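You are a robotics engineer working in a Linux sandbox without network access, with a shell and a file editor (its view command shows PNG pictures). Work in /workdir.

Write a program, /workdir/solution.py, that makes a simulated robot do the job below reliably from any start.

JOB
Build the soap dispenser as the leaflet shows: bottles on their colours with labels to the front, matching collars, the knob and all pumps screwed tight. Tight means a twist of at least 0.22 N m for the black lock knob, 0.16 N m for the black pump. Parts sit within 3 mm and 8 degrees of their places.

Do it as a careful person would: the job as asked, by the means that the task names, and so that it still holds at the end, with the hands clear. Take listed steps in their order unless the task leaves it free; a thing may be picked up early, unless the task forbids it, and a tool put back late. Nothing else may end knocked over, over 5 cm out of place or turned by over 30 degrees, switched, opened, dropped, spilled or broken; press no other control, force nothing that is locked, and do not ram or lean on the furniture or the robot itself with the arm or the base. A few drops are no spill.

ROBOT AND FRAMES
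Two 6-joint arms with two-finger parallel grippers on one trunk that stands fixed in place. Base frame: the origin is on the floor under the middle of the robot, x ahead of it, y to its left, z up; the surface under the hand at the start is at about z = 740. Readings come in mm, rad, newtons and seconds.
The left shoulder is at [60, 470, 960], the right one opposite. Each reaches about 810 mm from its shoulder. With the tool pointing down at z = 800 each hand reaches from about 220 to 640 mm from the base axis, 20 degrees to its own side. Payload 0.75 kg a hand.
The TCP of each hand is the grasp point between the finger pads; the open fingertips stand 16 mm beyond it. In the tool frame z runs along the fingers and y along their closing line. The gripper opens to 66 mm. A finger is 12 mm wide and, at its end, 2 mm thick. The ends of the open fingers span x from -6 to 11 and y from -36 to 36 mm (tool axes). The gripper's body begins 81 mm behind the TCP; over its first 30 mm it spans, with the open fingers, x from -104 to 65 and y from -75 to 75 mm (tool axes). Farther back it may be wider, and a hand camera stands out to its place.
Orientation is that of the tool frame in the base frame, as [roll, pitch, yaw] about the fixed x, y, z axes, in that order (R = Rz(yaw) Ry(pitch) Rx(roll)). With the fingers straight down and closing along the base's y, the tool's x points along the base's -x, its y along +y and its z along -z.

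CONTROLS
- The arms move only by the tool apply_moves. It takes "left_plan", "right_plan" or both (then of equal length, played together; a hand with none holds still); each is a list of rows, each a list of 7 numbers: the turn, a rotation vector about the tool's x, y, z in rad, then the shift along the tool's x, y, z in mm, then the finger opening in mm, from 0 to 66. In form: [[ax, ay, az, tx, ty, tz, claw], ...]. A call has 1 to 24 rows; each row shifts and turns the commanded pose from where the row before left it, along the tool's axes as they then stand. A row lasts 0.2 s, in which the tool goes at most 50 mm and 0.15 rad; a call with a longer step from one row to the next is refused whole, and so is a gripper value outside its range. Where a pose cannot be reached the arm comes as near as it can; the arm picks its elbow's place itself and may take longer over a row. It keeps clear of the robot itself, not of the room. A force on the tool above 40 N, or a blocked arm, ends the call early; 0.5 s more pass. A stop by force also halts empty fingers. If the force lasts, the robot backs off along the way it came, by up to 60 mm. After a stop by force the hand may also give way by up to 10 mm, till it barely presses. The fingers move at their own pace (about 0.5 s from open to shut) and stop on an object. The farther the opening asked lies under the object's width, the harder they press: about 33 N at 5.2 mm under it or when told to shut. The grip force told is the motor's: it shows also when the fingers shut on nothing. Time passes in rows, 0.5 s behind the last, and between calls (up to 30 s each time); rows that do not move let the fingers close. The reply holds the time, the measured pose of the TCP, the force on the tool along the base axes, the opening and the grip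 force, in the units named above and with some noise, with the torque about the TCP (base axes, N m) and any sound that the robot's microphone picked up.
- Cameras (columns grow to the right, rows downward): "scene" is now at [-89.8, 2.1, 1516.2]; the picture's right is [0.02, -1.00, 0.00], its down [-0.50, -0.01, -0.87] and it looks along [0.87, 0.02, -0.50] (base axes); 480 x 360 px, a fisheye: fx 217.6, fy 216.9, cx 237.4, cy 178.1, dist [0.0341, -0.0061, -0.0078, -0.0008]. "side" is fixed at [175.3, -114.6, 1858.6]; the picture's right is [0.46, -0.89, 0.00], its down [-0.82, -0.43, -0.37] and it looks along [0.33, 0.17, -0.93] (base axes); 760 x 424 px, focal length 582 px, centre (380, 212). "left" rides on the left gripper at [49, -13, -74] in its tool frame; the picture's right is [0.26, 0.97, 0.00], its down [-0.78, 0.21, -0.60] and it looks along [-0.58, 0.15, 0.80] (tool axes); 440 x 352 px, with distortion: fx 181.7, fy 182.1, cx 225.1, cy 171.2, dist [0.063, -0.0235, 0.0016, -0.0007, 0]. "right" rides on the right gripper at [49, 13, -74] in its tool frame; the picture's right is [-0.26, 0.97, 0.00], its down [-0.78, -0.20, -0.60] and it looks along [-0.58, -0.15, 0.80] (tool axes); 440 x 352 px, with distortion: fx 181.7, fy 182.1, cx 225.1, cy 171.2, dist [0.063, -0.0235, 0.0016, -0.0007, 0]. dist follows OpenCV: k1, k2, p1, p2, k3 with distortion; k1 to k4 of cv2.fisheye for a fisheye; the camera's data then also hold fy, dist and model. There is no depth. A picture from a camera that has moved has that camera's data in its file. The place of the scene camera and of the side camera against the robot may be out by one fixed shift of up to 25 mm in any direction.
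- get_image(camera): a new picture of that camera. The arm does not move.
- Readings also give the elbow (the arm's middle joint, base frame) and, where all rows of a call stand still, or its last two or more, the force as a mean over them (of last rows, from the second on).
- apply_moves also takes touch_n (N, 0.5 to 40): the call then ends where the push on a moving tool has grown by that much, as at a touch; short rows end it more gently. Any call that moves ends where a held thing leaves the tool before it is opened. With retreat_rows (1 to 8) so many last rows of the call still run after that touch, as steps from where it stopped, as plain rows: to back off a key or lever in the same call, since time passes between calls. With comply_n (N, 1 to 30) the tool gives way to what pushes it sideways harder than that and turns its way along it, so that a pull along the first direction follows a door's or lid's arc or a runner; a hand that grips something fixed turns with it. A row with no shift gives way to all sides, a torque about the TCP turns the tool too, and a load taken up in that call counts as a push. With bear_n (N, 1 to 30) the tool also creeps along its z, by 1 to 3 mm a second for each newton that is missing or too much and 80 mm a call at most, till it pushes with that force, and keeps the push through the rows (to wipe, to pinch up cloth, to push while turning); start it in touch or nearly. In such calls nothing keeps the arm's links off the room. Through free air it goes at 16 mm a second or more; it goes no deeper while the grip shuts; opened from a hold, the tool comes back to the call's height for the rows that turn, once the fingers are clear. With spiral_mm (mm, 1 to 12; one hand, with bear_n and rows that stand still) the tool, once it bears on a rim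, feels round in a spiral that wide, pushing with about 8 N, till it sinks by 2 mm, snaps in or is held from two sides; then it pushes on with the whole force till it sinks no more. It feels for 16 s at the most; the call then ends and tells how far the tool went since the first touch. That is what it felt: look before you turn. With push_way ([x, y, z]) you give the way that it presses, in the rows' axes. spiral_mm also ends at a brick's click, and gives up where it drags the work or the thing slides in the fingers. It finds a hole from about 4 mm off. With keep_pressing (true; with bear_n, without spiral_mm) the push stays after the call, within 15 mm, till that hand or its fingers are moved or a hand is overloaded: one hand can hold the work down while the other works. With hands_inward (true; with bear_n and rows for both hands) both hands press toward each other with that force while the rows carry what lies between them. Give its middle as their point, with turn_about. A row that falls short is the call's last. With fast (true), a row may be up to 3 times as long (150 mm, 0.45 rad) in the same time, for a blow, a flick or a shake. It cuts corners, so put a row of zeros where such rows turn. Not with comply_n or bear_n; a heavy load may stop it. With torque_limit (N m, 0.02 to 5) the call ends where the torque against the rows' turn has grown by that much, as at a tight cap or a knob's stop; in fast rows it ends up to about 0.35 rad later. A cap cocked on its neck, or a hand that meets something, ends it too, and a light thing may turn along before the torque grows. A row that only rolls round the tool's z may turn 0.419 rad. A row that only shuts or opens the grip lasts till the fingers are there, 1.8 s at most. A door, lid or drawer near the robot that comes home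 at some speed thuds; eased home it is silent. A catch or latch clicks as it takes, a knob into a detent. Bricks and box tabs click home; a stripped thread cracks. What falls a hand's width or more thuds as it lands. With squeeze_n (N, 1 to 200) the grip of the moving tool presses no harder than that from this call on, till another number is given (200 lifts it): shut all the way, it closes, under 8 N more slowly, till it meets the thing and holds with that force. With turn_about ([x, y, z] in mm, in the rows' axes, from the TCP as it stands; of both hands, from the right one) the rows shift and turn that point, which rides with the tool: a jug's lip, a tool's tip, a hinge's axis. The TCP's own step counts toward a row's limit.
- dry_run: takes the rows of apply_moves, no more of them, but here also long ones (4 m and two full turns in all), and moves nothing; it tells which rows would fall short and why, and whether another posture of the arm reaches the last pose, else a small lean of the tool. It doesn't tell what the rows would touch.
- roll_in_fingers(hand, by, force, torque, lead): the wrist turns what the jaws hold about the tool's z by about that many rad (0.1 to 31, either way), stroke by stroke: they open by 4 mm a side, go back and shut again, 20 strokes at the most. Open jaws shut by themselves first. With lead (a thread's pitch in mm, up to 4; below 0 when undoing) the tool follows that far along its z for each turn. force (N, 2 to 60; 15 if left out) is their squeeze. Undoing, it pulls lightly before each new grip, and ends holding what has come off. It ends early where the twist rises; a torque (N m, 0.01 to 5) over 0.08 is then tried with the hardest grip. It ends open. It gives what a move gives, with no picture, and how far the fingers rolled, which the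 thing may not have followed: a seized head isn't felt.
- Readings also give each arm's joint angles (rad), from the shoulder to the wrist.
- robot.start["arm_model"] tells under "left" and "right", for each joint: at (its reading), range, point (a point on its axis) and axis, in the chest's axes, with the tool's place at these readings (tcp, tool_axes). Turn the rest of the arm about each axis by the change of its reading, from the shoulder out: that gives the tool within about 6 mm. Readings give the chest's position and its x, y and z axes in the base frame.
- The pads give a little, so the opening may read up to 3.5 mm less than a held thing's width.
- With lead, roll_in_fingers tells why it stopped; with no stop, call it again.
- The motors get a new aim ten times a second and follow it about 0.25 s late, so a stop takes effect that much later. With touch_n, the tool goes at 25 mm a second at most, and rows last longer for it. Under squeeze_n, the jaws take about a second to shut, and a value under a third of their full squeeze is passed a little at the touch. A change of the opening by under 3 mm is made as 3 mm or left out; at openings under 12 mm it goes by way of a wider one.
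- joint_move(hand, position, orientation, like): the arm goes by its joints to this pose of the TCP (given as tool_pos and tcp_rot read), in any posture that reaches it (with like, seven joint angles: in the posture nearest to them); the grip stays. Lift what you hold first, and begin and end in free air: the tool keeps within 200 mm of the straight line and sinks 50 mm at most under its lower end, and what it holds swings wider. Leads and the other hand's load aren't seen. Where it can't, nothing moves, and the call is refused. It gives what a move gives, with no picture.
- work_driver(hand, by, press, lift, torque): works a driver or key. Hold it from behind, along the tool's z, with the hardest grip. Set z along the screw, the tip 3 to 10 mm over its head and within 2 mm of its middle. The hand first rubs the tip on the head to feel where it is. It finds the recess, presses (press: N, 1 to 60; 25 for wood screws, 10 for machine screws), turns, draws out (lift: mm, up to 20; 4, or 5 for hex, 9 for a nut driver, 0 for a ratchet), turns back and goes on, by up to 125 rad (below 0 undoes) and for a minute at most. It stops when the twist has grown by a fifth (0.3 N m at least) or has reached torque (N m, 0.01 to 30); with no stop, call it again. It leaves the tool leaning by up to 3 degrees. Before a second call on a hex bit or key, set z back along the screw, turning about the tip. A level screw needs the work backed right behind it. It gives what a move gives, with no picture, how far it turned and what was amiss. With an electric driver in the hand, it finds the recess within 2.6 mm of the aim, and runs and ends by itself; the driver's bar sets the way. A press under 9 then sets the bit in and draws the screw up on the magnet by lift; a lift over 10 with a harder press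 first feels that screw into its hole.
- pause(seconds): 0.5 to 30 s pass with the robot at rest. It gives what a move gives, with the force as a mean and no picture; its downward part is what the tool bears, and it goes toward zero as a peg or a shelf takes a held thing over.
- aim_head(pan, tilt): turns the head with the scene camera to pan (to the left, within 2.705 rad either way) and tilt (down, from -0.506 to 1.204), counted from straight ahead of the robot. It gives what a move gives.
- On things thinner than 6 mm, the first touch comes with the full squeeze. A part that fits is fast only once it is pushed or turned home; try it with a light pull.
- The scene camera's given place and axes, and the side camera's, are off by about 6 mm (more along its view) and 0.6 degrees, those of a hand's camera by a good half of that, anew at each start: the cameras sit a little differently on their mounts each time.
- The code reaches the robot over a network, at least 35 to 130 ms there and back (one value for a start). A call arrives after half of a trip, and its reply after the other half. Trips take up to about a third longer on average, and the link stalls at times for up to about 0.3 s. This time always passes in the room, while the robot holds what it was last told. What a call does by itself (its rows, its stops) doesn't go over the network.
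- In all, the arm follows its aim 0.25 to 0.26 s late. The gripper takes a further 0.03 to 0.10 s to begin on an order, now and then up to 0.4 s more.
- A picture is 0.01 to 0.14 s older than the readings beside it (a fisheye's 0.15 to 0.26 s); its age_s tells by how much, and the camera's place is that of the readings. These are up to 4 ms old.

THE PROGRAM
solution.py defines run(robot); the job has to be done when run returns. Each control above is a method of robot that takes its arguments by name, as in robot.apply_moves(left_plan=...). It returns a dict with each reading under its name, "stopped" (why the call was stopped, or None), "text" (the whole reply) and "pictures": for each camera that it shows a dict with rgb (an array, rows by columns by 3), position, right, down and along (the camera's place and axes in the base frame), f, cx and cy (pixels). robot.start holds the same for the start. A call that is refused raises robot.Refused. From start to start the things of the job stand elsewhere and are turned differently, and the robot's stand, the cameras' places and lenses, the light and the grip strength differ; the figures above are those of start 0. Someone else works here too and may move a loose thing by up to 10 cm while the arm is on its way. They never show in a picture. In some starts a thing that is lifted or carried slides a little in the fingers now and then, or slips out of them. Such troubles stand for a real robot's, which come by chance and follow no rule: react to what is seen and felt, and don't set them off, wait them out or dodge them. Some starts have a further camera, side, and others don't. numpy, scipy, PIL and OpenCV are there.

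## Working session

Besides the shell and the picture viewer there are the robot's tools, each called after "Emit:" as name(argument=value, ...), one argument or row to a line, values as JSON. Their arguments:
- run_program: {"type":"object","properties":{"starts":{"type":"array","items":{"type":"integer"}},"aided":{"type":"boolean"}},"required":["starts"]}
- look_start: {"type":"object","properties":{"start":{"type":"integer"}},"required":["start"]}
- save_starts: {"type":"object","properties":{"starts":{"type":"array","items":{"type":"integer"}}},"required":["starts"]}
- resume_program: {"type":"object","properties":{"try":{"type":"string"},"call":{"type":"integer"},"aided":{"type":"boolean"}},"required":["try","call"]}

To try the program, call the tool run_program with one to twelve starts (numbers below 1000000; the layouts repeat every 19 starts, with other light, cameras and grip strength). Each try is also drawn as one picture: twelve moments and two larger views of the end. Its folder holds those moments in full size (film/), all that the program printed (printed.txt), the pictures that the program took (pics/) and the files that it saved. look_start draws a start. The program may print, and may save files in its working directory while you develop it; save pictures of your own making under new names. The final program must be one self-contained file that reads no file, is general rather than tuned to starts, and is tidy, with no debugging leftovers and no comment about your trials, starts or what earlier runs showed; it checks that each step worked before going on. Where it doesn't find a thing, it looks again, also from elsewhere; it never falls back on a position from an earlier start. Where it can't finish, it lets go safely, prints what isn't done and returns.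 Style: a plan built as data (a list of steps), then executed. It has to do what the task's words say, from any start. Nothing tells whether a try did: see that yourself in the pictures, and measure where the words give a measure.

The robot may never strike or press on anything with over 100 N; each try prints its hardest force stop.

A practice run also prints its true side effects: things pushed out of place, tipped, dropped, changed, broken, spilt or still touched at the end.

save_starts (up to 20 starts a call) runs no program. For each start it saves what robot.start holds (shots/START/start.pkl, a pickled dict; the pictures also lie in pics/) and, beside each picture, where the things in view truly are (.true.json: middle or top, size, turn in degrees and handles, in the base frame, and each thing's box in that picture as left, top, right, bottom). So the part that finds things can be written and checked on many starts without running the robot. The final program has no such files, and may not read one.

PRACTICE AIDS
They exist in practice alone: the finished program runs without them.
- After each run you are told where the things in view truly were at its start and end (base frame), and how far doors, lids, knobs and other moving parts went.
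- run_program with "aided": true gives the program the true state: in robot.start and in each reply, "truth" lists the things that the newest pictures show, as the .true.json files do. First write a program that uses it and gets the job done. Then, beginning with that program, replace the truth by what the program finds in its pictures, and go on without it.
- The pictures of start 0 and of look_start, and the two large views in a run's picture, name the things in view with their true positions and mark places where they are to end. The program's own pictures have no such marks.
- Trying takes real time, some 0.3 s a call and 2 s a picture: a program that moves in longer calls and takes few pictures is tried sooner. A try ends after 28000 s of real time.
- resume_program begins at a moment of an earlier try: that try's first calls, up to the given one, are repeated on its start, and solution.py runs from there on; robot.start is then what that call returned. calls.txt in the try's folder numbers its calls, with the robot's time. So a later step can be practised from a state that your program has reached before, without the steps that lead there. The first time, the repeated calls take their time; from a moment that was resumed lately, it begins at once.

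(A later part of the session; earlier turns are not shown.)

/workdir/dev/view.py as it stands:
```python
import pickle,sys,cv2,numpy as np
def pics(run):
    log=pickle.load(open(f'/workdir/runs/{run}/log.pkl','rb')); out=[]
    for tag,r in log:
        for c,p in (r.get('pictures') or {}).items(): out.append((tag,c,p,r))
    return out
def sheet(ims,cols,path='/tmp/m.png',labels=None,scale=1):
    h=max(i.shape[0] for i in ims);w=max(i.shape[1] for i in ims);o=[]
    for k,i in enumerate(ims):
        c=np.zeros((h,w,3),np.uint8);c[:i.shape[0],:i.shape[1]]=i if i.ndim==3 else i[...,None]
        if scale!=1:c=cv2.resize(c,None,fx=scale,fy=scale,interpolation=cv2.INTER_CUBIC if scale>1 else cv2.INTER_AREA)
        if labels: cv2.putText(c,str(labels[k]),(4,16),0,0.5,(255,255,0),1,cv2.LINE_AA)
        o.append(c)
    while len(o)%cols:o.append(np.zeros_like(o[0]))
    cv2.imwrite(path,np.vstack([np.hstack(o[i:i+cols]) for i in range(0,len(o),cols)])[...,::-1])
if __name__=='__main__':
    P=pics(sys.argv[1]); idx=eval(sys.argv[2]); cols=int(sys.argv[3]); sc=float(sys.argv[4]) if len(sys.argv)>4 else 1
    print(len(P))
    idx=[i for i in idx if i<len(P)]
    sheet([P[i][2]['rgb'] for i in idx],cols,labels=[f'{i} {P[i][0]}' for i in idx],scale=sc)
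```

View /tmp/m.png

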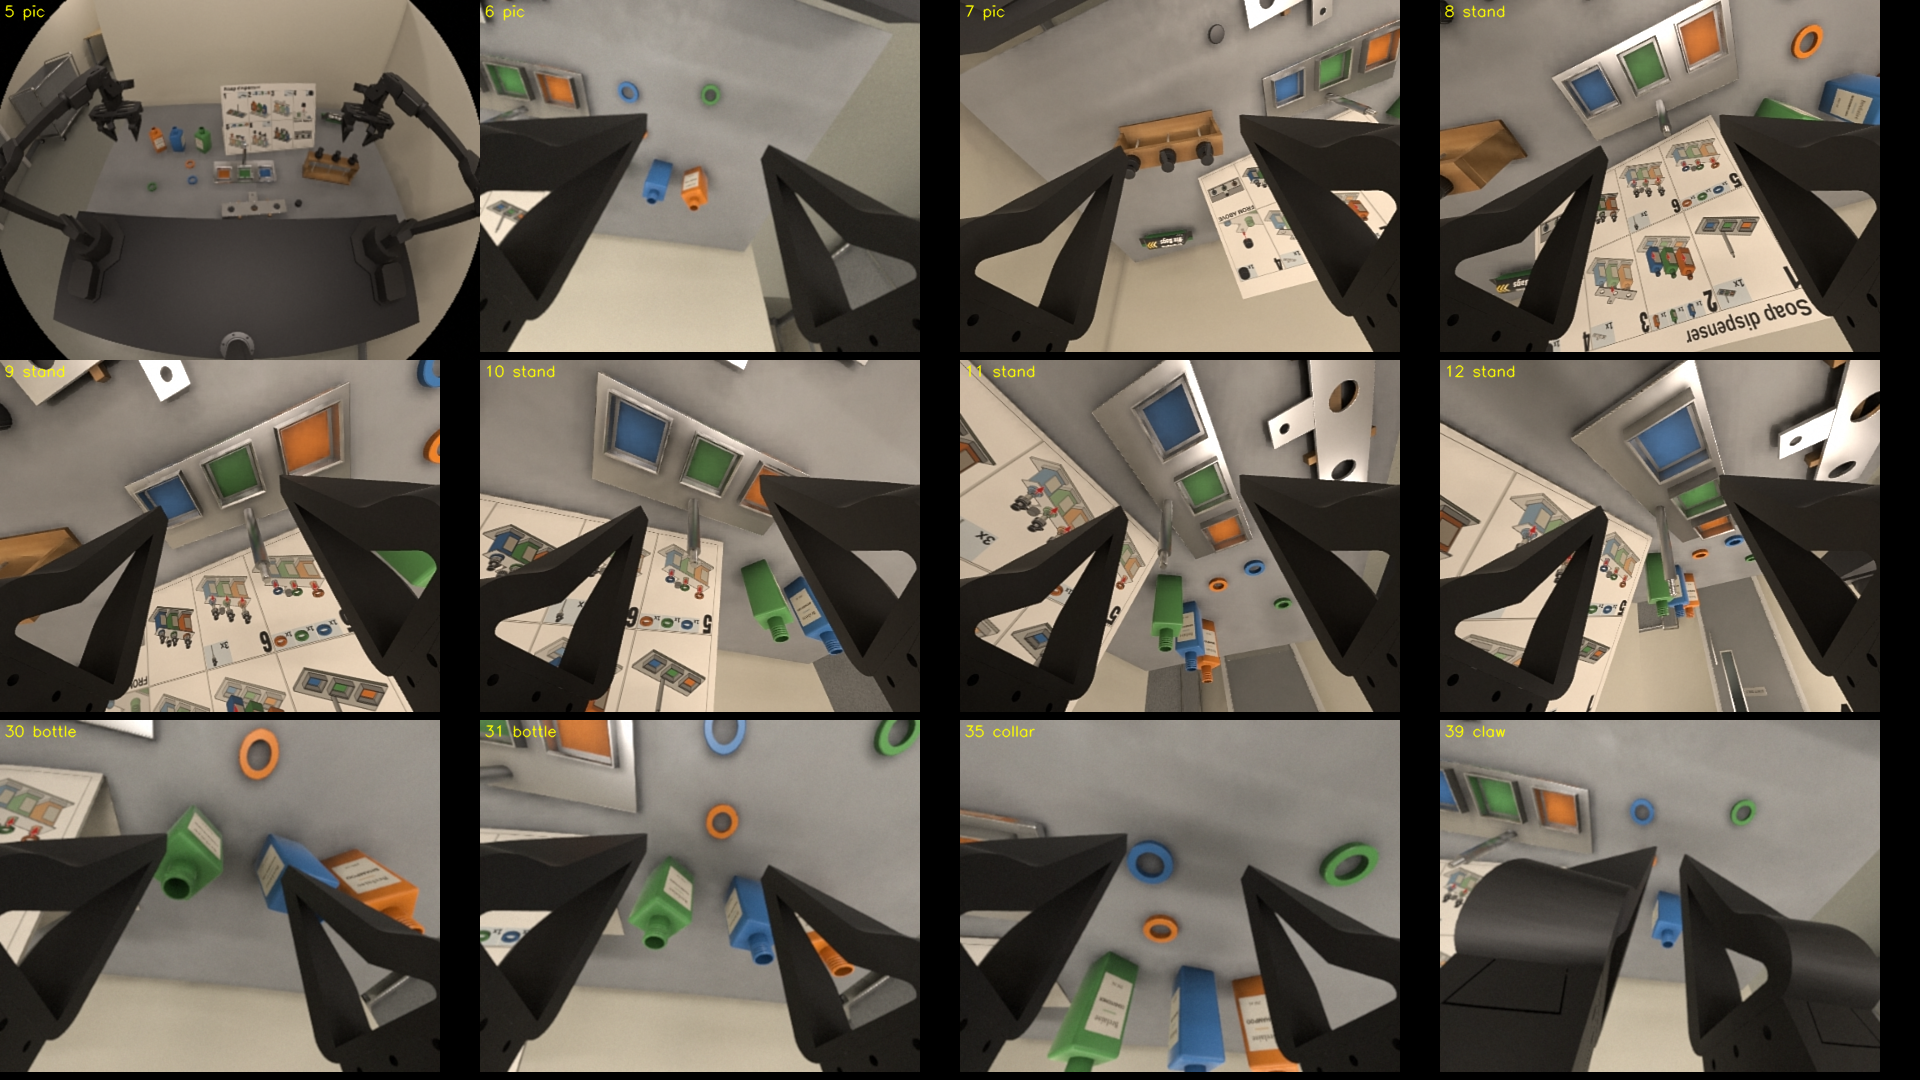

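```bash
cd /workdir; cat > /tmp/z.py <<'E'
import sys; sys.path.insert(0,'/workdir/dev')
from view import *
P=pics('002_start10')
a=P[11][2]['rgb'][0:220,120:440]; b=P[10][2]['rgb'][0:220,90:410]
c=P[9][2]['rgb'][0:220,110:430]; d=P[35][2]['rgb'][110:330,90:410]
sheet([a,b,c,d],2,scale=3)
E
python3 /tmp/z.py; python3 - <<'E'
import pickle,numpy as np
np.set_printoptions(precision=2,suppress=True)
for s in range(19):
    st=pickle.load(open(f'/workdir/shots/{s}/start.pkl','rb')); p=st['pictures']
    m=st['arm_model']['right']; P=np.array(m['point']); 
    print(s,st['left_tool_pos'],st['right_tool_pos'],p['scene']['f'],p['left']['f'],p['right']['f'],p['right']['cx'],p['right']['cy'],st['head pan, tilt'],'side' in p, np.round([np.linalg.norm(P[3]-P[1]),np.linalg.norm(P[5]-P[3]),np.linalg.norm(m['tcp']-P[5])],1))
E
```

```text
0 [345.4, 235.3, 1083.0] [278.5, -74.7, 1058.1] 217.6 181.7 181.7 225.1 171.2 [0.019, 0.524] True [305.8 300.  199.7]
1 [283.3, 54.9, 1060.2] [316.7, -155.9, 1026.7] 217.6 181.7 181.7 225.1 171.2 [0.063, 0.696] True [305.9 300.  199.7]
2 [344.8, 71.4, 991.8] [383.7, -314.4, 1016.6] 217.6 181.7 181.7 225.1 171.2 [0.096, 0.84] True [305.9 300.  199.7]
3 [329.4, 125.9, 992.6] [323.6, -140.5, 1041.4] 217.6 181.7 181.7 225.1 171.2 [0.019, 0.853] True [305.8 300.  199.7]
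4 [346.2, 234.1, 1055.3] [281.4, -62.6, 1052.5] 217.6 181.7 181.7 225.1 171.2 [0.024, 1.035] True [305.9 300.  199.7]
5 [307.6, 174.1, 1096.2] [324.0, -139.6, 1036.8] 217.6 181.7 181.7 225.1 171.2 [-0.08, 0.752] True [305.9 300.  199.8]
6 [306.5, 176.5, 1082.9] [340.1, -90.5, 992.5] 217.6 181.7 181.7 225.1 171.2 [-0.143, 0.6] True [305.8 300.  199.8]
7 [370.4, 192.4, 993.2] [260.6, -125.0, 1089.0] 217.6 181.7 181.7 225.1 171.2 [0.005, 1.162] True [305.9 299.9 199.7]
8 [301.8, 185.1, 1077.4] [338.3, -97.5, 1017.3] 217.6 181.7 181.7 225.1 171.2 [-0.396, 0.876] True [305.9 300.  199.7]
9 [314.5, 161.7, 1097.2] [328.5, -129.3, 1037.5] 217.6 181.7 181.7 225.1 171.2 [0.061, 1.201] True [305.9 300.  199.7]
10 [359.5, 213.0, 1033.1] [345.1, -69.1, 992.4] 217.6 181.7 181.7 225.1 171.2 [-0.093, 0.62] True [305.9 299.9 199.7]
11 [343.1, 80.6, 992.6] [350.6, -227.6, 1035.7] 217.6 181.7 181.7 225.1 171.2 [-0.473, 0.7] True [305.8 300.  199.8]
12 [308.4, 173.3, 1074.7] [347.0, -62.1, 991.6] 217.6 181.7 181.7 225.1 171.2 [-0.147, 0.525] True [305.8 300.  199.7]
13 [357.8, 215.7, 1059.7] [336.9, -102.1, 992.1] 217.6 181.7 181.7 225.1 171.2 [0.084, 0.726] True [305.8 300.  199.7]
14 [359.3, 211.9, 1019.4] [342.9, -80.2, 1030.6] 217.6 181.7 181.7 225.1 171.2 [-0.019, 0.642] True [305.9 300.  199.7]
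15 [323.7, 141.3, 1059.7] [259.9, -125.9, 1081.8] 217.6 181.7 181.7 225.1 171.2 [-0.108, 1.201] True [305.8 300.  199.7]
16 [333.4, 114.6, 1037.8] [320.6, -147.1, 1061.8] 217.6 181.7 181.7 225.1 171.2 [-0.195, 1.035] True [305.9 300.  199.7]
17 [315.5, 160.3, 1075.9] [342.8, -83.2, 1027.6] 217.6 181.7 181.7 225.1 171.2 [0.112, 0.97] True [305.8 300.  199.7]
18 [304.6, 179.7, 1113.6] [341.8, -85.8, 992.2] 217.6 181.7 181.7 225.1 171.2 [0.176, 1.066] True [305.8 300.  199.7]
```

View /tmp/m.png

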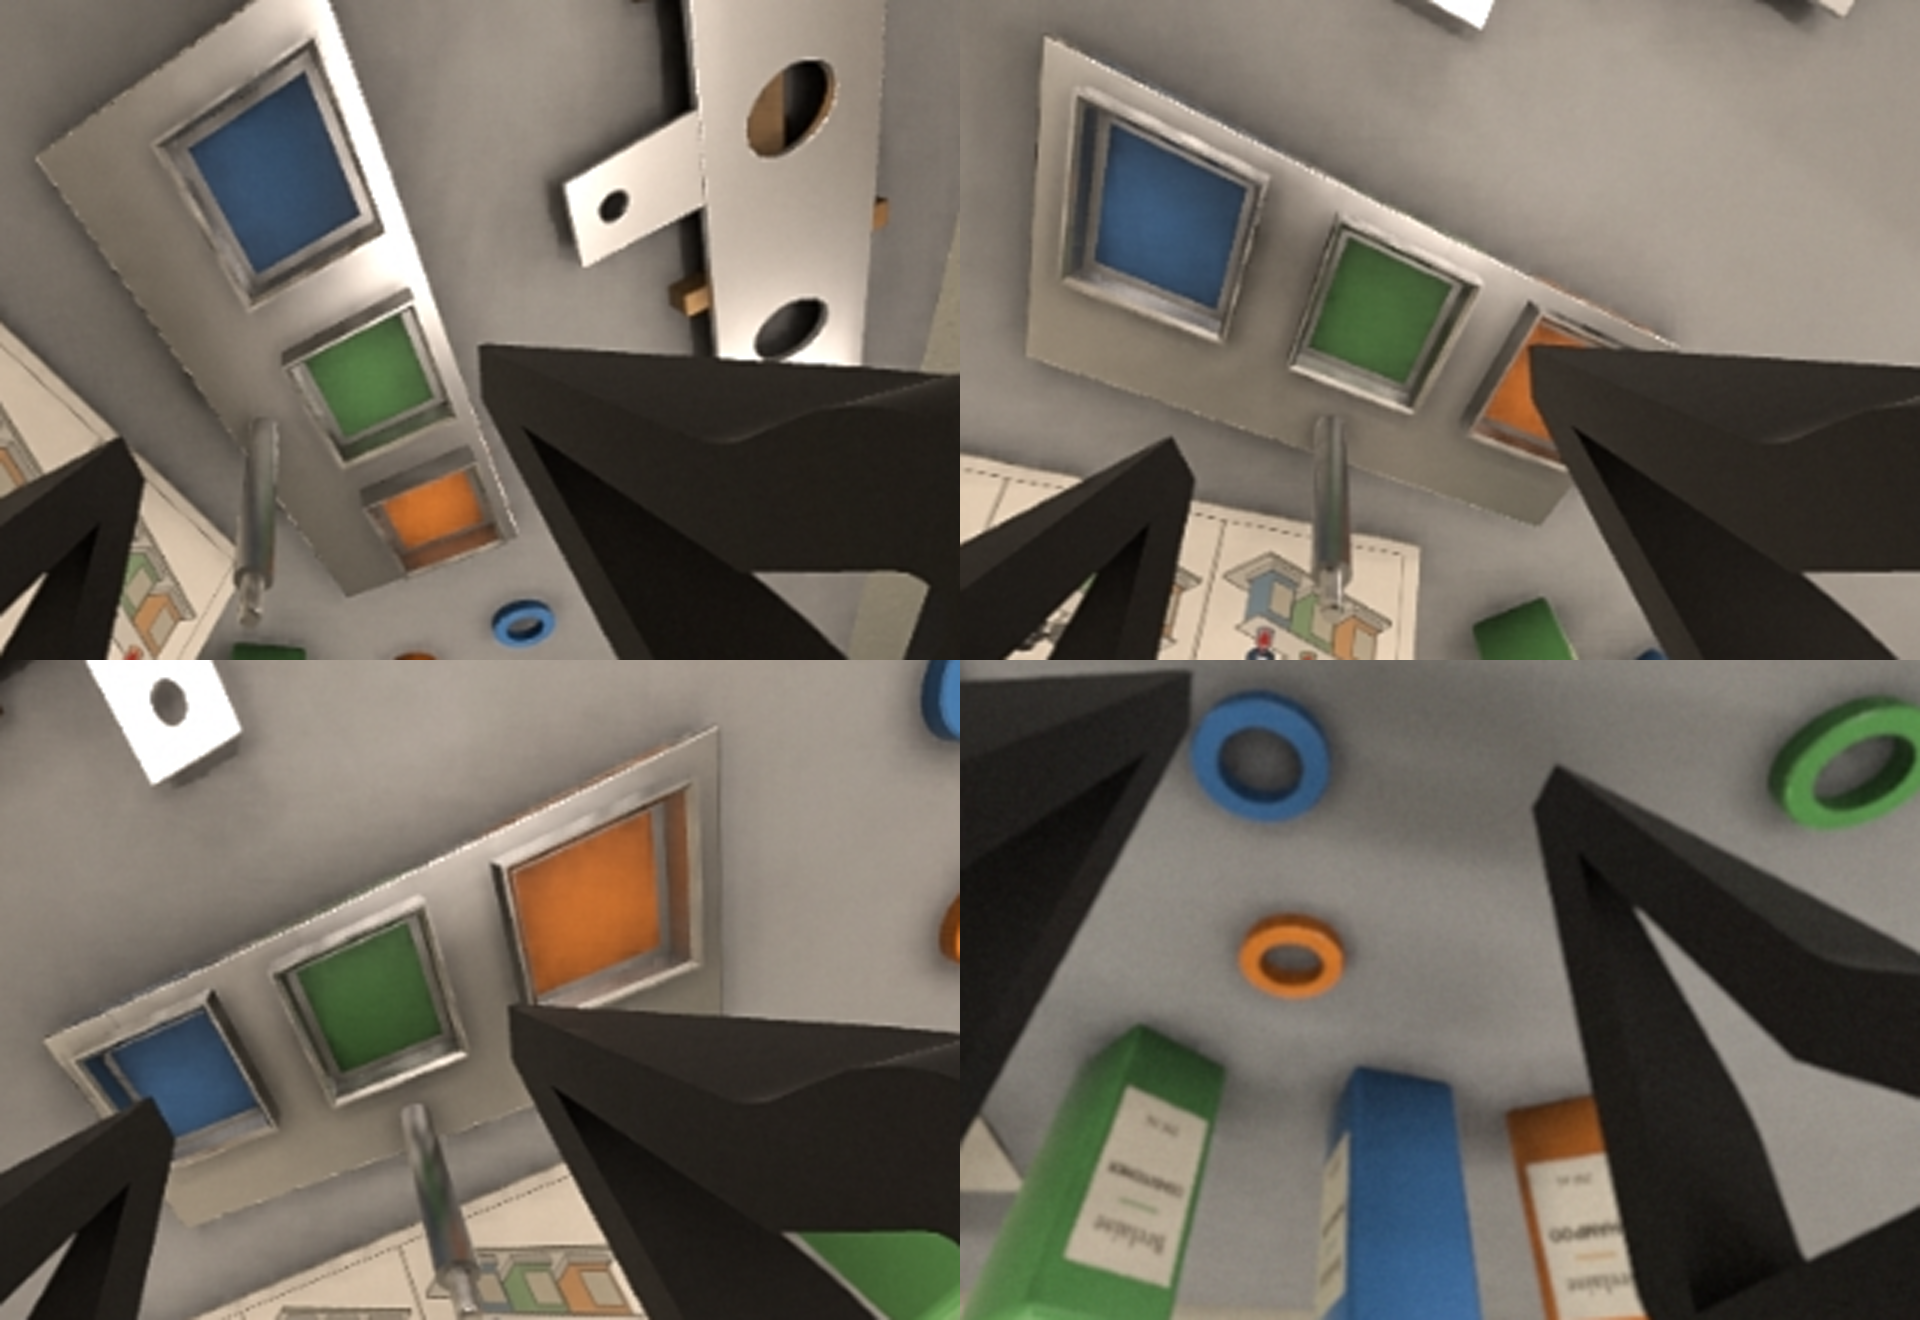

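```bash
cd /workdir; cat > dev/kin.py <<'E'
import numpy as np
from scipy.spatial.transform import Rotation as Rot
def rpy(v): return Rot.from_euler('xyz', v).as_matrix()
def rz(a): c,s=np.cos(a),np.sin(a); return np.array([[c,-s,0],[s,c,0],[0,0,1.]])
def ry(a): c,s=np.cos(a),np.sin(a); return np.array([[c,0,s],[0,1.,0],[-s,0,c]])
def rx(a): c,s=np.cos(a),np.sin(a); return np.array([[1.,0,0],[0,c,-s],[0,s,c]])
def expm(v): return Rot.from_rotvec(v).as_matrix()
def logm(R): return Rot.from_matrix(R).as_rotvec()
DOWN=np.diag([-1.,1,-1])
SG={'left':-1,'right':1}
LO=np.array([-3.054,-1.815,0.035,-3.054,-1.832,-3.054]); HI=np.array([3.054,1.2217,3.106,3.054,2.199,3.054])
def q6(r,h): return np.array(r[h+'_joint angles'])[[0,1,3,4,5,6]]
def fk(h,q):
    s=SG[h]; R=rz(s*q[0])@ry(q[1]); p=np.array([60,-470.*s,960])+R@[60,0,300]
    R=R@ry(q[2]); p=p+R@[0,0,300]; R=R@rz(s*q[3])@ry(q[4])@rz(s*q[5])
    return R,p+R[:,2]*199.7
def ik(h,R,p):
    s=SG[h]; w=p-199.7*R[:,2]-[60,-470.*s,960]; az=np.arctan2(w[1],w[0]); r=np.hypot(w[0],w[1]); d=np.hypot(r,w[2])
    a=np.hypot(60,300); off=np.arctan2(60,300); c=(d*d-a*a-9e4)/(600*a)
    if abs(c)>1: return None
    e=np.arccos(c); q2=np.arctan2(r,w[2])-np.arctan2(300*np.sin(e),a+300*np.cos(e))-off; q3=e+off
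    M=(rz(az)@ry(q2+q3)).T@R; q5=np.arccos(np.clip(M[2,2],-1,1))
    return np.array([s*az,q2,q3,s*np.arctan2(M[1,2],M[0,2]),q5,s*np.arctan2(M[2,1],-M[2,0])])
E
python3 - <<'E'
import sys; sys.path.insert(0,'/workdir/dev')
from kin import *; import pickle
np.set_printoptions(precision=3,suppress=True,linewidth=200)
log=pickle.load(open('/workdir/runs/002_start10/log.pkl','rb'))
for t,r in log[::6]:
    if 'left_tool_pos' in r:
        for h in SG:
            R,p=fk(h,q6(r,h)); Rm=rpy(r[h+'_tcp_rot']); print(h,p-r[h+'_tool_pos'],np.degrees(logm(R@Rm.T)),ik(h,Rm,np.array(r[h+'_tool_pos']))-q6(r,h))
# camera mounts
for t,r in log:
    for c,p in (r.get('pictures') or {}).items():
        if c in SG and '_last' in r and t in('claw','knob'):
            l=r['_last']; R=rpy(l[c+'_tcp_rot']); print(c,R.T@(p['position']-l[c+'_tool_pos']),(R.T@np.array([p['right'],p['down'],p['along']]).T).T.ravel())
E
```

```text
left [ 0.133 -0.544 -0.336] [-0.033  0.098 -0.077] [-0.    -0.002  0.002 -0.002 -0.001  0.001]
right [-0.088  0.194 -0.437] [ 0.027 -0.047  0.076] [-0.001  0.    -0.002  0.     0.002  0.001]
left [ 0.532 -0.118  0.423] [0.04  0.057 0.015] [ 0.001 -0.003  0.004  0.    -0.002  0.   ]
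right [-0.081  0.367 -0.144] [ 0.024 -0.011  0.062] [-0.001 -0.001  0.001 -0.     0.     0.001]
left [0.405 0.088 0.077] [-0.074 -0.058  0.015] [ 0.001 -0.     0.    -0.001  0.001  0.001]
right [0.054 0.294 0.115] [0.012 0.028 0.08 ] [-0.    -0.013  0.027 -0.001 -0.014 -0.002]
left [0.259 0.088 0.077] [-0.016  0.042  0.014] [ 0.001 -0.001  0.001 -0.001 -0.001  0.001]
right [ 0.529  0.16  -0.148] [-0.016  0.029  0.054] [ 0.001 -0.002  0.002 -0.001 -0.001  0.002]
left [0.231 0.294 0.23 ] [0.098 0.042 0.014] [ 0.001 -0.001  0.002  0.001 -0.002  0.   ]
right [ 0.284 -0.013 -0.708] [-0.093  0.064 -0.043] [ 0.    -0.003  0.002  0.001 -0.001 -0.001]
left [0.231 0.294 0.23 ] [ 0.098  0.042 -0.1  ] [ 0.001 -0.001  0.002  0.001 -0.002  0.002]
right [0.181 0.234 0.269] [-0.013  0.044  0.1  ] [-0.    -0.001  0.002 -0.    -0.002  0.002]
right [ 48.502  12.122 -74.16 ] [-0.256  0.967 -0.001 -0.776 -0.206 -0.596 -0.576 -0.152  0.803]
right [ 48.568  12.218 -74.271] [-0.255  0.967  0.001 -0.777 -0.205 -0.595 -0.575 -0.153  0.804]
left [ 47.501 -12.549 -73.486] [ 0.256  0.967 -0.001 -0.776  0.205 -0.596 -0.576  0.154  0.803]
left [ 47.499 -12.45  -73.385] [ 0.256  0.967 -0.    -0.776  0.205 -0.597 -0.577  0.153  0.802]
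left [ 47.356 -12.499 -73.707] [ 0.256  0.967 -0.001 -0.776  0.205 -0.596 -0.576  0.153  0.803]
left [ 47.354 -12.5   -73.608] [ 0.256  0.967  0.    -0.776  0.205 -0.596 -0.577  0.152  0.803]
left [ 47.339 -12.495 -73.481] [ 0.256  0.967 -0.001 -0.776  0.205 -0.597 -0.577  0.153  0.802]
```

```bash
cd /workdir; cat > dev/explib.py <<'E'
import pickle, time, os, sys
np.set_printoptions(precision=2, suppress=True, linewidth=200)
def ok(h,R,p):
    q=ik(h,R,np.array(p,float)); return q is not None and q[2]>0.45 and q[4]>0.2 and np.all(q>LO+0.1) and np.all(q<HI-0.1)
class X:
    def __init__(s,robot):
        s.r=robot; s.last=robot.start; s.log=[]; s.truth={}
        s.cmd={h:s.pose(h) for h in SG}; s.grip={h:min(66,max(0,s.last[h+'_grip_width'])) for h in SG}
        s.note('start',robot.start)
    def pose(s,h): return rpy(s.last[h+'_tcp_rot']),np.array(s.last[h+'_tool_pos'],float)
    def note(s,tag,r,**k):
        if 'left_tool_pos' in r: s.last=r
        s.log.append((tag,dict(r,**k)))
        for t in r.get('truth',[]) or []: s.truth.setdefault(t['name'],[]).append(t)
        return r
    def rows(s,h,R,p,step=40,astep=0.13):
        R0,p0=s.cmd[h]; rv=logm(R0.T@R)
        n=max(1,int(np.ceil(max(np.linalg.norm(p-p0)/step,np.linalg.norm(rv)/astep))))
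        rows=[];Rc=R0
        for i in range(n):
            rows.append(list(rv/n)+list(Rc.T@(p-p0)/n)+[s.grip[h]]); Rc=Rc@expm(rv/n)
        return [[float(v) for v in r] for r in rows]
    def go(s,h,R,p,step=40,verbose=True,still=0,**kw):
        p=np.array(p,float)
        if not ok(h,R,p): print('skip',h,p); return None
        rows=s.rows(h,R,p,step)+[[0,0,0,0,0,0,s.grip[h]]]*still; s.cmd[h]=(R,p)
        for i in range(0,len(rows),24):
            r=s.note('move',s.r.apply_moves(**{h+'_plan':rows[i:i+24]},**kw),_cmd=(h,R,p))
            if r['stopped'] or 'out of reach' in r['text']: print('STOP',r['stopped'],[l for l in r['text'].split('\n') if ':' not in l[:22]]); s.cmd[h]=s.pose(h); break
        Rm,pm=s.pose(h)
        if verbose: print(h,'to',p,'err',pm-p,np.degrees(logm(Rm@R.T)),'dq',((q6(r,h)-ik(h,R,p))*1000).round(),'F',r[h+'_wrist_force'])
        return r
    def claw(s,h,w,**kw):
        s.grip[h]=w
        return s.note('claw',s.r.apply_moves(**{h+'_plan':[[0,0,0,0,0,0,w]]},**kw))
    def pic(s,c,tag='pic'):
        r=s.r.get_image(camera=c); s.log.append((tag,dict(r,_last={k:v for k,v in s.last.items() if k not in('pictures','text','arm_model')})))
        for t in r.get('truth',[]) or []: s.truth.setdefault(t['name'],[]).append(t)
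        return r
    def T(s,n): return np.array(s.truth[n][-1]['centre'])
    def save(s): pickle.dump(s.log,open('log.pkl','wb'))
E
cat > dev/e2.py <<'E'
def run(robot):
    x=X(robot); rng=np.random.default_rng(0)
    try:
        x.note('head',robot.aim_head(pan=0,tilt=0.9))
        x.go('left',DOWN,[280,400,1060]); x.go('right',DOWN,[280,-400,1060]); x.pic('scene')
        S=x.T('dispenser stand')
        for h,sg in(('right',1),('left',-1)):
            n=0
            while n<26:
                R=expm([rng.uniform(-.25,.25),rng.uniform(-.3,.1),0])@rz(sg*rng.uniform(-0.7,2.4))@DOWN
                p=np.array([rng.uniform(300,430),S[1]-sg*rng.uniform(-20,230),rng.uniform(915,1000)])
                if not ok(h,R,p): continue
                c=p+R@[49,13*sg,-74]; a=R@[-.58,-.15*sg,.8]; d=np.array([S[0],S[1],745])-c
                if a@d/np.linalg.norm(d)<0.9: continue
                if np.linalg.norm(logm(x.cmd[h][0].T@R))>2.8: continue
                x.go(h,R,p,still=1); x.pic(h,'cal'); n+=1
            x.go(h,rz(0.6*sg)@DOWN,[330,-200*sg,1000])
            x.go(h,DOWN,[280,-400*sg,1060])
        h='right'; p=np.array([350.,-150,930]); x.go(h,DOWN,p)
        for ax in range(3):
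            for d in [2]*8+[-2]*12+[2]*4:
                p=p.copy(); p[ax]+=d; x.go(h,DOWN,p)
    finally: x.save()
E
cat dev/kin.py dev/explib.py dev/e2.py > solution.py
```

```text
(no output)
```

Emit:
run_program(
  starts=[4],
  aided=true,
)

```text
start 4: the program ran to its end; ended at 179 s after 185 calls; force stops 0; side effects: none; picture: runs/003_start4/film.png
truly, at the start (base frame, mm): dispenser stand middle [407.0, -18.0, 804.0], turned -85.0 degrees; orange shampoo bottle middle [326.0, 457.0, 803.0], turned -117.0 degrees; green conditioner bottle middle [448.0, 218.0, 803.0], turned -73.0 degrees; blue shower gel bottle middle [528.0, 333.0, 803.0], turned 129.0 degrees; lock plate middle [212.0, -8.0, 756.0], turned -87.0 degrees; orange collar middle [233.0, 296.0, 744.0], turned -79.0 degrees; green collar middle [377.0, 307.0, 744.0], turned -64.0 degrees; blue collar middle [274.0, 221.0, 744.0], turned -116.0 degrees; black lock knob middle [300.0, -201.0, 749.0], turned -97.0 degrees; black pump middle [411.0, -274.0, 823.0], turned -100.0 degrees; black pump middle [411.0, -348.0, 823.0], turned -84.0 degrees; black pump middle [411.0, -421.0, 823.0], turned -76.0 degrees; oak plate rest middle [190.0, -9.0, 747.0], turned -87.0 degrees; leaflet middle [619.0, -77.0, 873.0], turned -87.0 degrees; oak pump rack middle [420.0, -347.0, 794.0], turned -90.0 degrees
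truly, at the end (base frame, mm): dispenser stand middle [407.0, -18.0, 804.0], turned -85.0 degrees; orange shampoo bottle middle [326.0, 457.0, 803.0], turned -117.0 degrees; green conditioner bottle middle [448.0, 218.0, 803.0], turned -73.0 degrees; blue shower gel bottle middle [528.0, 333.0, 803.0], turned 129.0 degrees; lock plate middle [212.0, -8.0, 756.0], turned -87.0 degrees; orange collar middle [233.0, 296.0, 744.0], turned -79.0 degrees; green collar middle [377.0, 307.0, 744.0], turned -64.0 degrees; blue collar middle [274.0, 221.0, 744.0], turned -116.0 degrees; black lock knob middle [300.0, -201.0, 749.0], turned -97.0 degrees; black pump middle [411.0, -274.0, 823.0], turned -100.0 degrees; black pump middle [411.0, -348.0, 823.0], turned -84.0 degrees; black pump middle [411.0, -421.0, 823.0], turned -76.0 degrees; oak pump rack middle [420.0, -347.0, 794.0], turned -90.0 degrees; oak plate rest middle [190.0, -9.0, 747.0], turned -87.0 degrees; leaflet middle [619.0, -77.0, 873.0], turned -87.0 degrees
]
right to [ 350. -150.  938.] err [-2.4 -3.5 -6.3] [-0.32  0.97 -0.09] dq [-6.  5. 14. 10. -4. -9.] F [-0.9, -1.1, -2.4]
right to [ 350. -150.  940.] err [-2.1 -3.4 -6.9] [-0.32  1.09 -0.09] dq [-6.  7. 15. 10. -4. -9.] F [-0.1, -0.8, -4.1]
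right to [ 350. -150.  942.] err [-1.3 -2.9 -6.4] [-0.26  1.03 -0.09] dq [-6.  9.  9. 10. -2. -9.] F [-0.9, -0.9, -3.3]
right to [ 350. -150.  944.] err [-1.6 -3.3 -7.9] [-0.38  1.09 -0.09] dq [-6. 11. 13. 10. -2. -9.] F [0.4, -0.3, -2.9]
right to [ 350. -150.  946.] err [-2.3 -3.4 -9.6] [-0.61  1.32 -0.08] dq [-6. 13. 15. 10. -5. -9.] F [0.7, 1.2, -4.4]
right to [ 350. -150.  944.] err [-2.  -3.1 -7. ] [-0.49  1.2  -0.09] dq [-6. 10. 11. 10.  1. -9.] F [-0.3, -0.1, -2.4]
right to [ 350. -150.  942.] err [-1.5 -2.6 -4.9] [-0.32  1.09 -0.09] dq [-6.  8.  5. 10.  4. -9.] F [1.5, 1.7, -1.0]
right to [ 350. -150.  940.] err [-0.3 -1.5 -2.9] [ 0.03  0.8  -0.09] dq [-6.  6.  1. 10.  3. -9.] F [1.9, 1.6, 0.0]
right to [ 350. -150.  938.] err [ 0.3 -0.6 -0.9] [ 0.32  0.52 -0.09] dq [-6.  4. -1. 10.  2. -9.] F [2.1, 3.6, 1.5]
right to [ 350. -150.  936.] err [ 0.5 -0.8  0.6] [ 0.32  0.52 -0.09] dq [-6.  2. -3. 10.  4. -9.] F [3.7, 3.3, 1.3]
right to [ 350. -150.  934.] err [ 0.9 -0.4  2.5] [ 0.38  0.29 -0.09] dq [-6. -0. -7. 10.  7. -9.] F [2.9, 3.1, 2.4]
right to [ 350. -150.  932.] err [ 0.9 -0.2  3.1] [ 0.49  0.29 -0.09] dq [-6. -2. -6. 10.  7. -9.] F [3.1, 2.2, 1.6]
right to [ 350. -150.  930.] err [ 0.5 -0.6  2.9] [ 0.61  0.23 -0.09] dq [-6. -5. -3. 10.  5. -9.] F [1.7, 2.2, 2.4]
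right to [ 350. -150.  928.] err [ 0.8 -0.4  4.8] [ 0.61  0.11 -0.09] dq [-6. -7. -6. 10.  7. -9.] F [1.3, 0.4, 2.0]
right to [ 350. -150.  926.] err [ 0.6 -0.5  4.8] [ 0.72 -0.   -0.09] dq [-6. -9. -3. 10.  3. -9.] F [1.8, 0.4, 3.1]
right to [ 350. -150.  924.] err [ 0.6 -0.5  5.9] [ 0.72  0.06 -0.09] dq [ -6. -10.  -6.  10.   8.  -9.] F [-0.5, -0.9, 1.2]
right to [ 350. -150.  922.] err [ 0.5 -0.7  5.5] [ 0.72  0.06 -0.09] dq [ -6. -11.  -3.  10.   7.  -9.] F [1.3, 1.5, 3.7]
right to [ 350. -150.  924.] err [ 0.4 -0.8  3.4] [ 0.72  0.06 -0.09] dq [-6. -8.  0. 10. -1. -9.] F [-0.5, -0.4, 0.8]
right to [ 350. -150.  926.] err [-0.2 -1.3  1.4] [ 0.49  0.29 -0.09] dq [-6. -6.  4. 10. -2. -9.] F [-0.7, -1.4, -0.7]
right to [ 350. -150.  928.] err [-1.  -2.2 -0.5] [ 0.21  0.52 -0.09] dq [-6. -4.  8. 10. -0. -9.] F [-2.1, -2.4, -1.3]
right to [ 350. -150.  930.] err [-1.7 -2.8 -2.3] [-0.03  0.69 -0.09] dq [-6. -2. 11. 10. -1. -9.] F [-2.2, -2.7, -2.5]
```

```bash
cd /workdir; sed 's/right to//; s/  */ /g' runs/003_start4/printed.txt | sed -n '3,16p;59,84p' | cut -c1-130; python3 dev/view.py 003_start4 "[5,6,7,8,9,10,31,32,33,34,35,36]" 4 0.8
```

```text
 [ 421.56 -201.96 915.23] err [-3.76 -2.84 1.17] [ 0.19 0.49 -0.27] dq [ -5. -12. 13. 9. 3. -2.] F [-5.2, -3.8, -0.5]
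 [ 322.84 -213.79 961.02] err [ 0.96 -0.81 -0.32] [ 0.18 0.59 -0.26] dq [ -9. 5. -7. 13. 7. -12.] F [3.9, 5.9, -0.2]
 [ 427.51 -169.39 970.29] err [-4.11 -0.71 0.01] [0.47 0.47 0.06] dq [ -0. -11. 15. 12. -6. -4.] F [-6.8, -4.2, -1.7]
 [ 346.51 -140.88 942.36] err [2.49 0.28 5.64] [ 0.94 -0.51 -0.16] dq [ -5. -10. -7. 2. -2. -5.] F [-0.2, -0.1, 1.1]
 [ 331.12 -217.12 919.98] err [-2.02 3.12 -3.28] [ 0.14 0.6 -0.07] dq [ 5. 11. -4. 10. -2. 1.] F [4.9, 5.2, -1.2]
 [ 313.71 -155.28 993.81] err [-0.51 -3.32 2.19] [0.29 0.36 0.04] dq [ -7. -9. 5. 8. 4. -10.] F [-3.7, -5.8, -2.5]
 [ 355.28 -153.05 999.58] err [-1.18 -3.45 2.52] [ 0.15 0.23 -0.29] dq [ -5. -11. 9. 4. 4. -2.] F [-5.1, -5.1, -1.2]
 [ 364.66 -130.33 981.79] err [-0.46 1.03 -5.99] [-0.65 0.77 -0.17] dq [ 1. 18. -8. 1. 7. 3.] F [4.8, 5.6, 1.4]
 [ 406.91 -118. 934.75] err [-1.11 -0.8 0.65] [ 0.35 0.18 -0.48] dq [-2. -7. 9. 7. -4. 7.] F [-7.6, -9.1, -1.7]
 [ 370.06 -108.69 994.14] err [ 1.74 0.89 -7.04] [-0.38 0.71 -0.06] dq [-5. 21. -7. 5. 1. -4.] F [7.3, 6.9, 1.6]
 [ 303.69 -177.8 916.36] err [ 0.81 0.5 -2.76] [-0.28 0.58 -0.63] dq [ -4. 16. -13. 7. 8. 2.] F [4.6, 6.9, -0.7]
 [ 308.59 -208.33 920.67] err [ 0.31 2.63 -3.27] [-0.18 0.23 -0.02] dq [ 6. 15. -6. -1. -2. 7.] F [4.7, 4.6, -0.3]
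 [373.09 -62.72 935.54] err [-1.29 -2.38 -0.04] [ 0.34 0.22 -0.16] dq [ -3. -10. 19. 4. -10. 1.] F [-6.1, -7.6, -1.5]
 [ 377.21 -210.07 927.37] err [-0.71 0.77 -3.37] [-0.01 0.88 0.17] dq [ -1. 12. -7. 11. 9. -10.] F [5.6, 5.4, 0.1]
 [ 350. -150. 930.] err [-3. -6. 1.4] [ 0.32 0.57 -0.04] dq [ -9. -18. 21. 12. 1. -15.] F [-4.7, -4.1, 0.3]
 [ 352. -150. 930.] err [-2.8 -3.7 1.1] [ 0.38 0.52 -0.04] dq [ -5. -15. 18. 12. -2. -11.] F [-5.0, -5.0, -0.9]
 [ 354. -150. 930.] err [-2.3 -3.9 1.1] [ 0.49 0.4 -0.09] dq [ -8. -13. 17. 12. -4. -11.] F [-4.3, -5.8, -0.9]
 [ 356. -150. 930.] err [-2.2 -2.4 1.2] [ 0.49 0.4 -0.09] dq [ -5. -10. 13. 12. -4. -9.] F [-5.1, -5.2, -0.5]
 [ 358. -150. 930.] err [-1.6 -2.2 1.8] [ 0.49 0.4 -0.09] dq [ -6. -10. 9. 12. -1. -9.] F [-6.1, -4.4, -1.1]
 [ 360. -150. 930.] err [-1.6 -1.7 1.1] [ 0.49 0.4 -0.09] dq [ -6. -9. 9. 12. -2. -10.] F [-6.3, -4.9, -0.9]
 [ 362. -150. 930.] err [-2. -1.3 1.6] [ 0.49 0.4 -0.09] dq [-4. -8. 9. 12. -1. -8.] F [-6.0, -5.0, -1.6]
 [ 364. -150. 930.] err [-2.7 -0.2 1.9] [ 0.49 0.4 -0.04] dq [-1. -7. 5. 12. 3. -5.] F [-4.9, -5.1, -0.7]
 [ 366. -150. 930.] err [-1.9 -0.9 2.7] [ 0.49 0.4 -0.04] dq [-3. -8. 4. 12. 3. -7.] F [-6.2, -6.7, -0.9]
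 [ 364. -150. 930.] err [ 0.3 -0.8 2.7] [ 0.49 0.4 -0.04] dq [ -6. -4. -2. 12. 4. -10.] F [0.3, 0.3, 1.2]
 [ 362. -150. 930.] err [ 1.6 -0.5 1.8] [ 0.49 0.4 -0.09] dq [-8. 1. -5. 12. 5. -9.] F [2.0, 1.7, 1.3]
 [ 360. -150. 930.] err [ 1.7 -1.1 -0.6] [ 0.32 0.57 -0.09] dq [-10. 5. -5. 12. 3. -12.] F [3.2, 2.7, 0.2]
 [ 358. -150. 930.] err [ 2.2 -0.9 -1.5] [ 0.21 0.69 -0.09] dq [ -9. 9. -9. 12. 6. -11.] F [3.8, 4.1, -0.2]
 [ 356. -150. 930.] err [ 1.5 -1.1 -3.9] [ 0.04 0.8 -0.21] dq [ -9. 14. -6. 12. 3. -11.] F [4.8, 5.9, 0.2]
 [ 354. -150. 930.] err [ 1.6 0.3 -4. ] [ 0.03 0.92 -0.09] dq [ -8. 16. -11. 12. 5. -11.] F [5.7, 5.7, -0.7]
 [ 352. -150. 930.] err [ 1.2 -1.1 -5.2] [-0.2 0.97 -0.2 ] dq [ -9. 17. -7. 12. 3. -11.] F [6.2, 6.7, -0.7]
 [ 350. -150. 930.] err [ 1.4 -0.8 -4.5] [-0.21 0.97 -0.09] dq [ -9. 16. -8. 12. 6. -11.] F [5.8, 5.5, -0.5]
 [ 348. -150. 930.] err [ 1.1 -0.6 -4.8] [-0.21 0.97 -0.09] dq [ -7. 17. -8. 12. 5. -11.] F [5.7, 6.5, -0.5]
 [ 346. -150. 930.] err [ 1.1 -0.8 -4.8] [-0.21 0.86 -0.09] dq [ -7. 16. -7. 12. 5. -10.] F [5.6, 7.2, 0.0]
 [ 344. -150. 930.] err [ 1.1 -0.9 -4.4] [-0.21 0.86 -0.09] dq [ -7. 15. -7. 12. 5. -11.] F [6.1, 6.2, -0.3]
 [ 342. -150. 930.] err [ 1.1 -1.1 -4.1] [-0.21 0.86 -0.09] dq [ -8. 13. -6. 12. 6. -10.] F [5.8, 6.2, 0.3]
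 [ 344. -150. 930.] err [-0.8 -1. -4.2] [-0.09 0.86 -0.09] dq [-5. 9. 0. 12. 2. -7.] F [4.6, 5.2, -0.1]
 [ 346. -150. 930.] err [-2.8 -1. -4.1] [-0.09 0.86 -0.09] dq [-1. 5. 7. 12. -0. -5.] F [0.2, 0.7, -1.2]
 [ 348. -150. 930.] err [-2.5 -2.6 -3.8] [ 0.03 0.8 -0.03] dq [-4. 1. 12. 12. -2. -9.] F [-2.4, -2.4, -2.3]
 [ 350. -150. 930.] err [-2.9 -1.3 -1.7] [0.21 0.57 0.03] dq [-2. -4. 11. 12. -2. -8.] F [-3.5, -2.9, -2.3]
 [ 350. -148. 930.] err [-1.5 -1.9 1.1] [ 0.38 0.4 -0.04] dq [ -5. -8. 7. 10. 0. -11.] F [-5.4, -3.9, -1.6]
57
```

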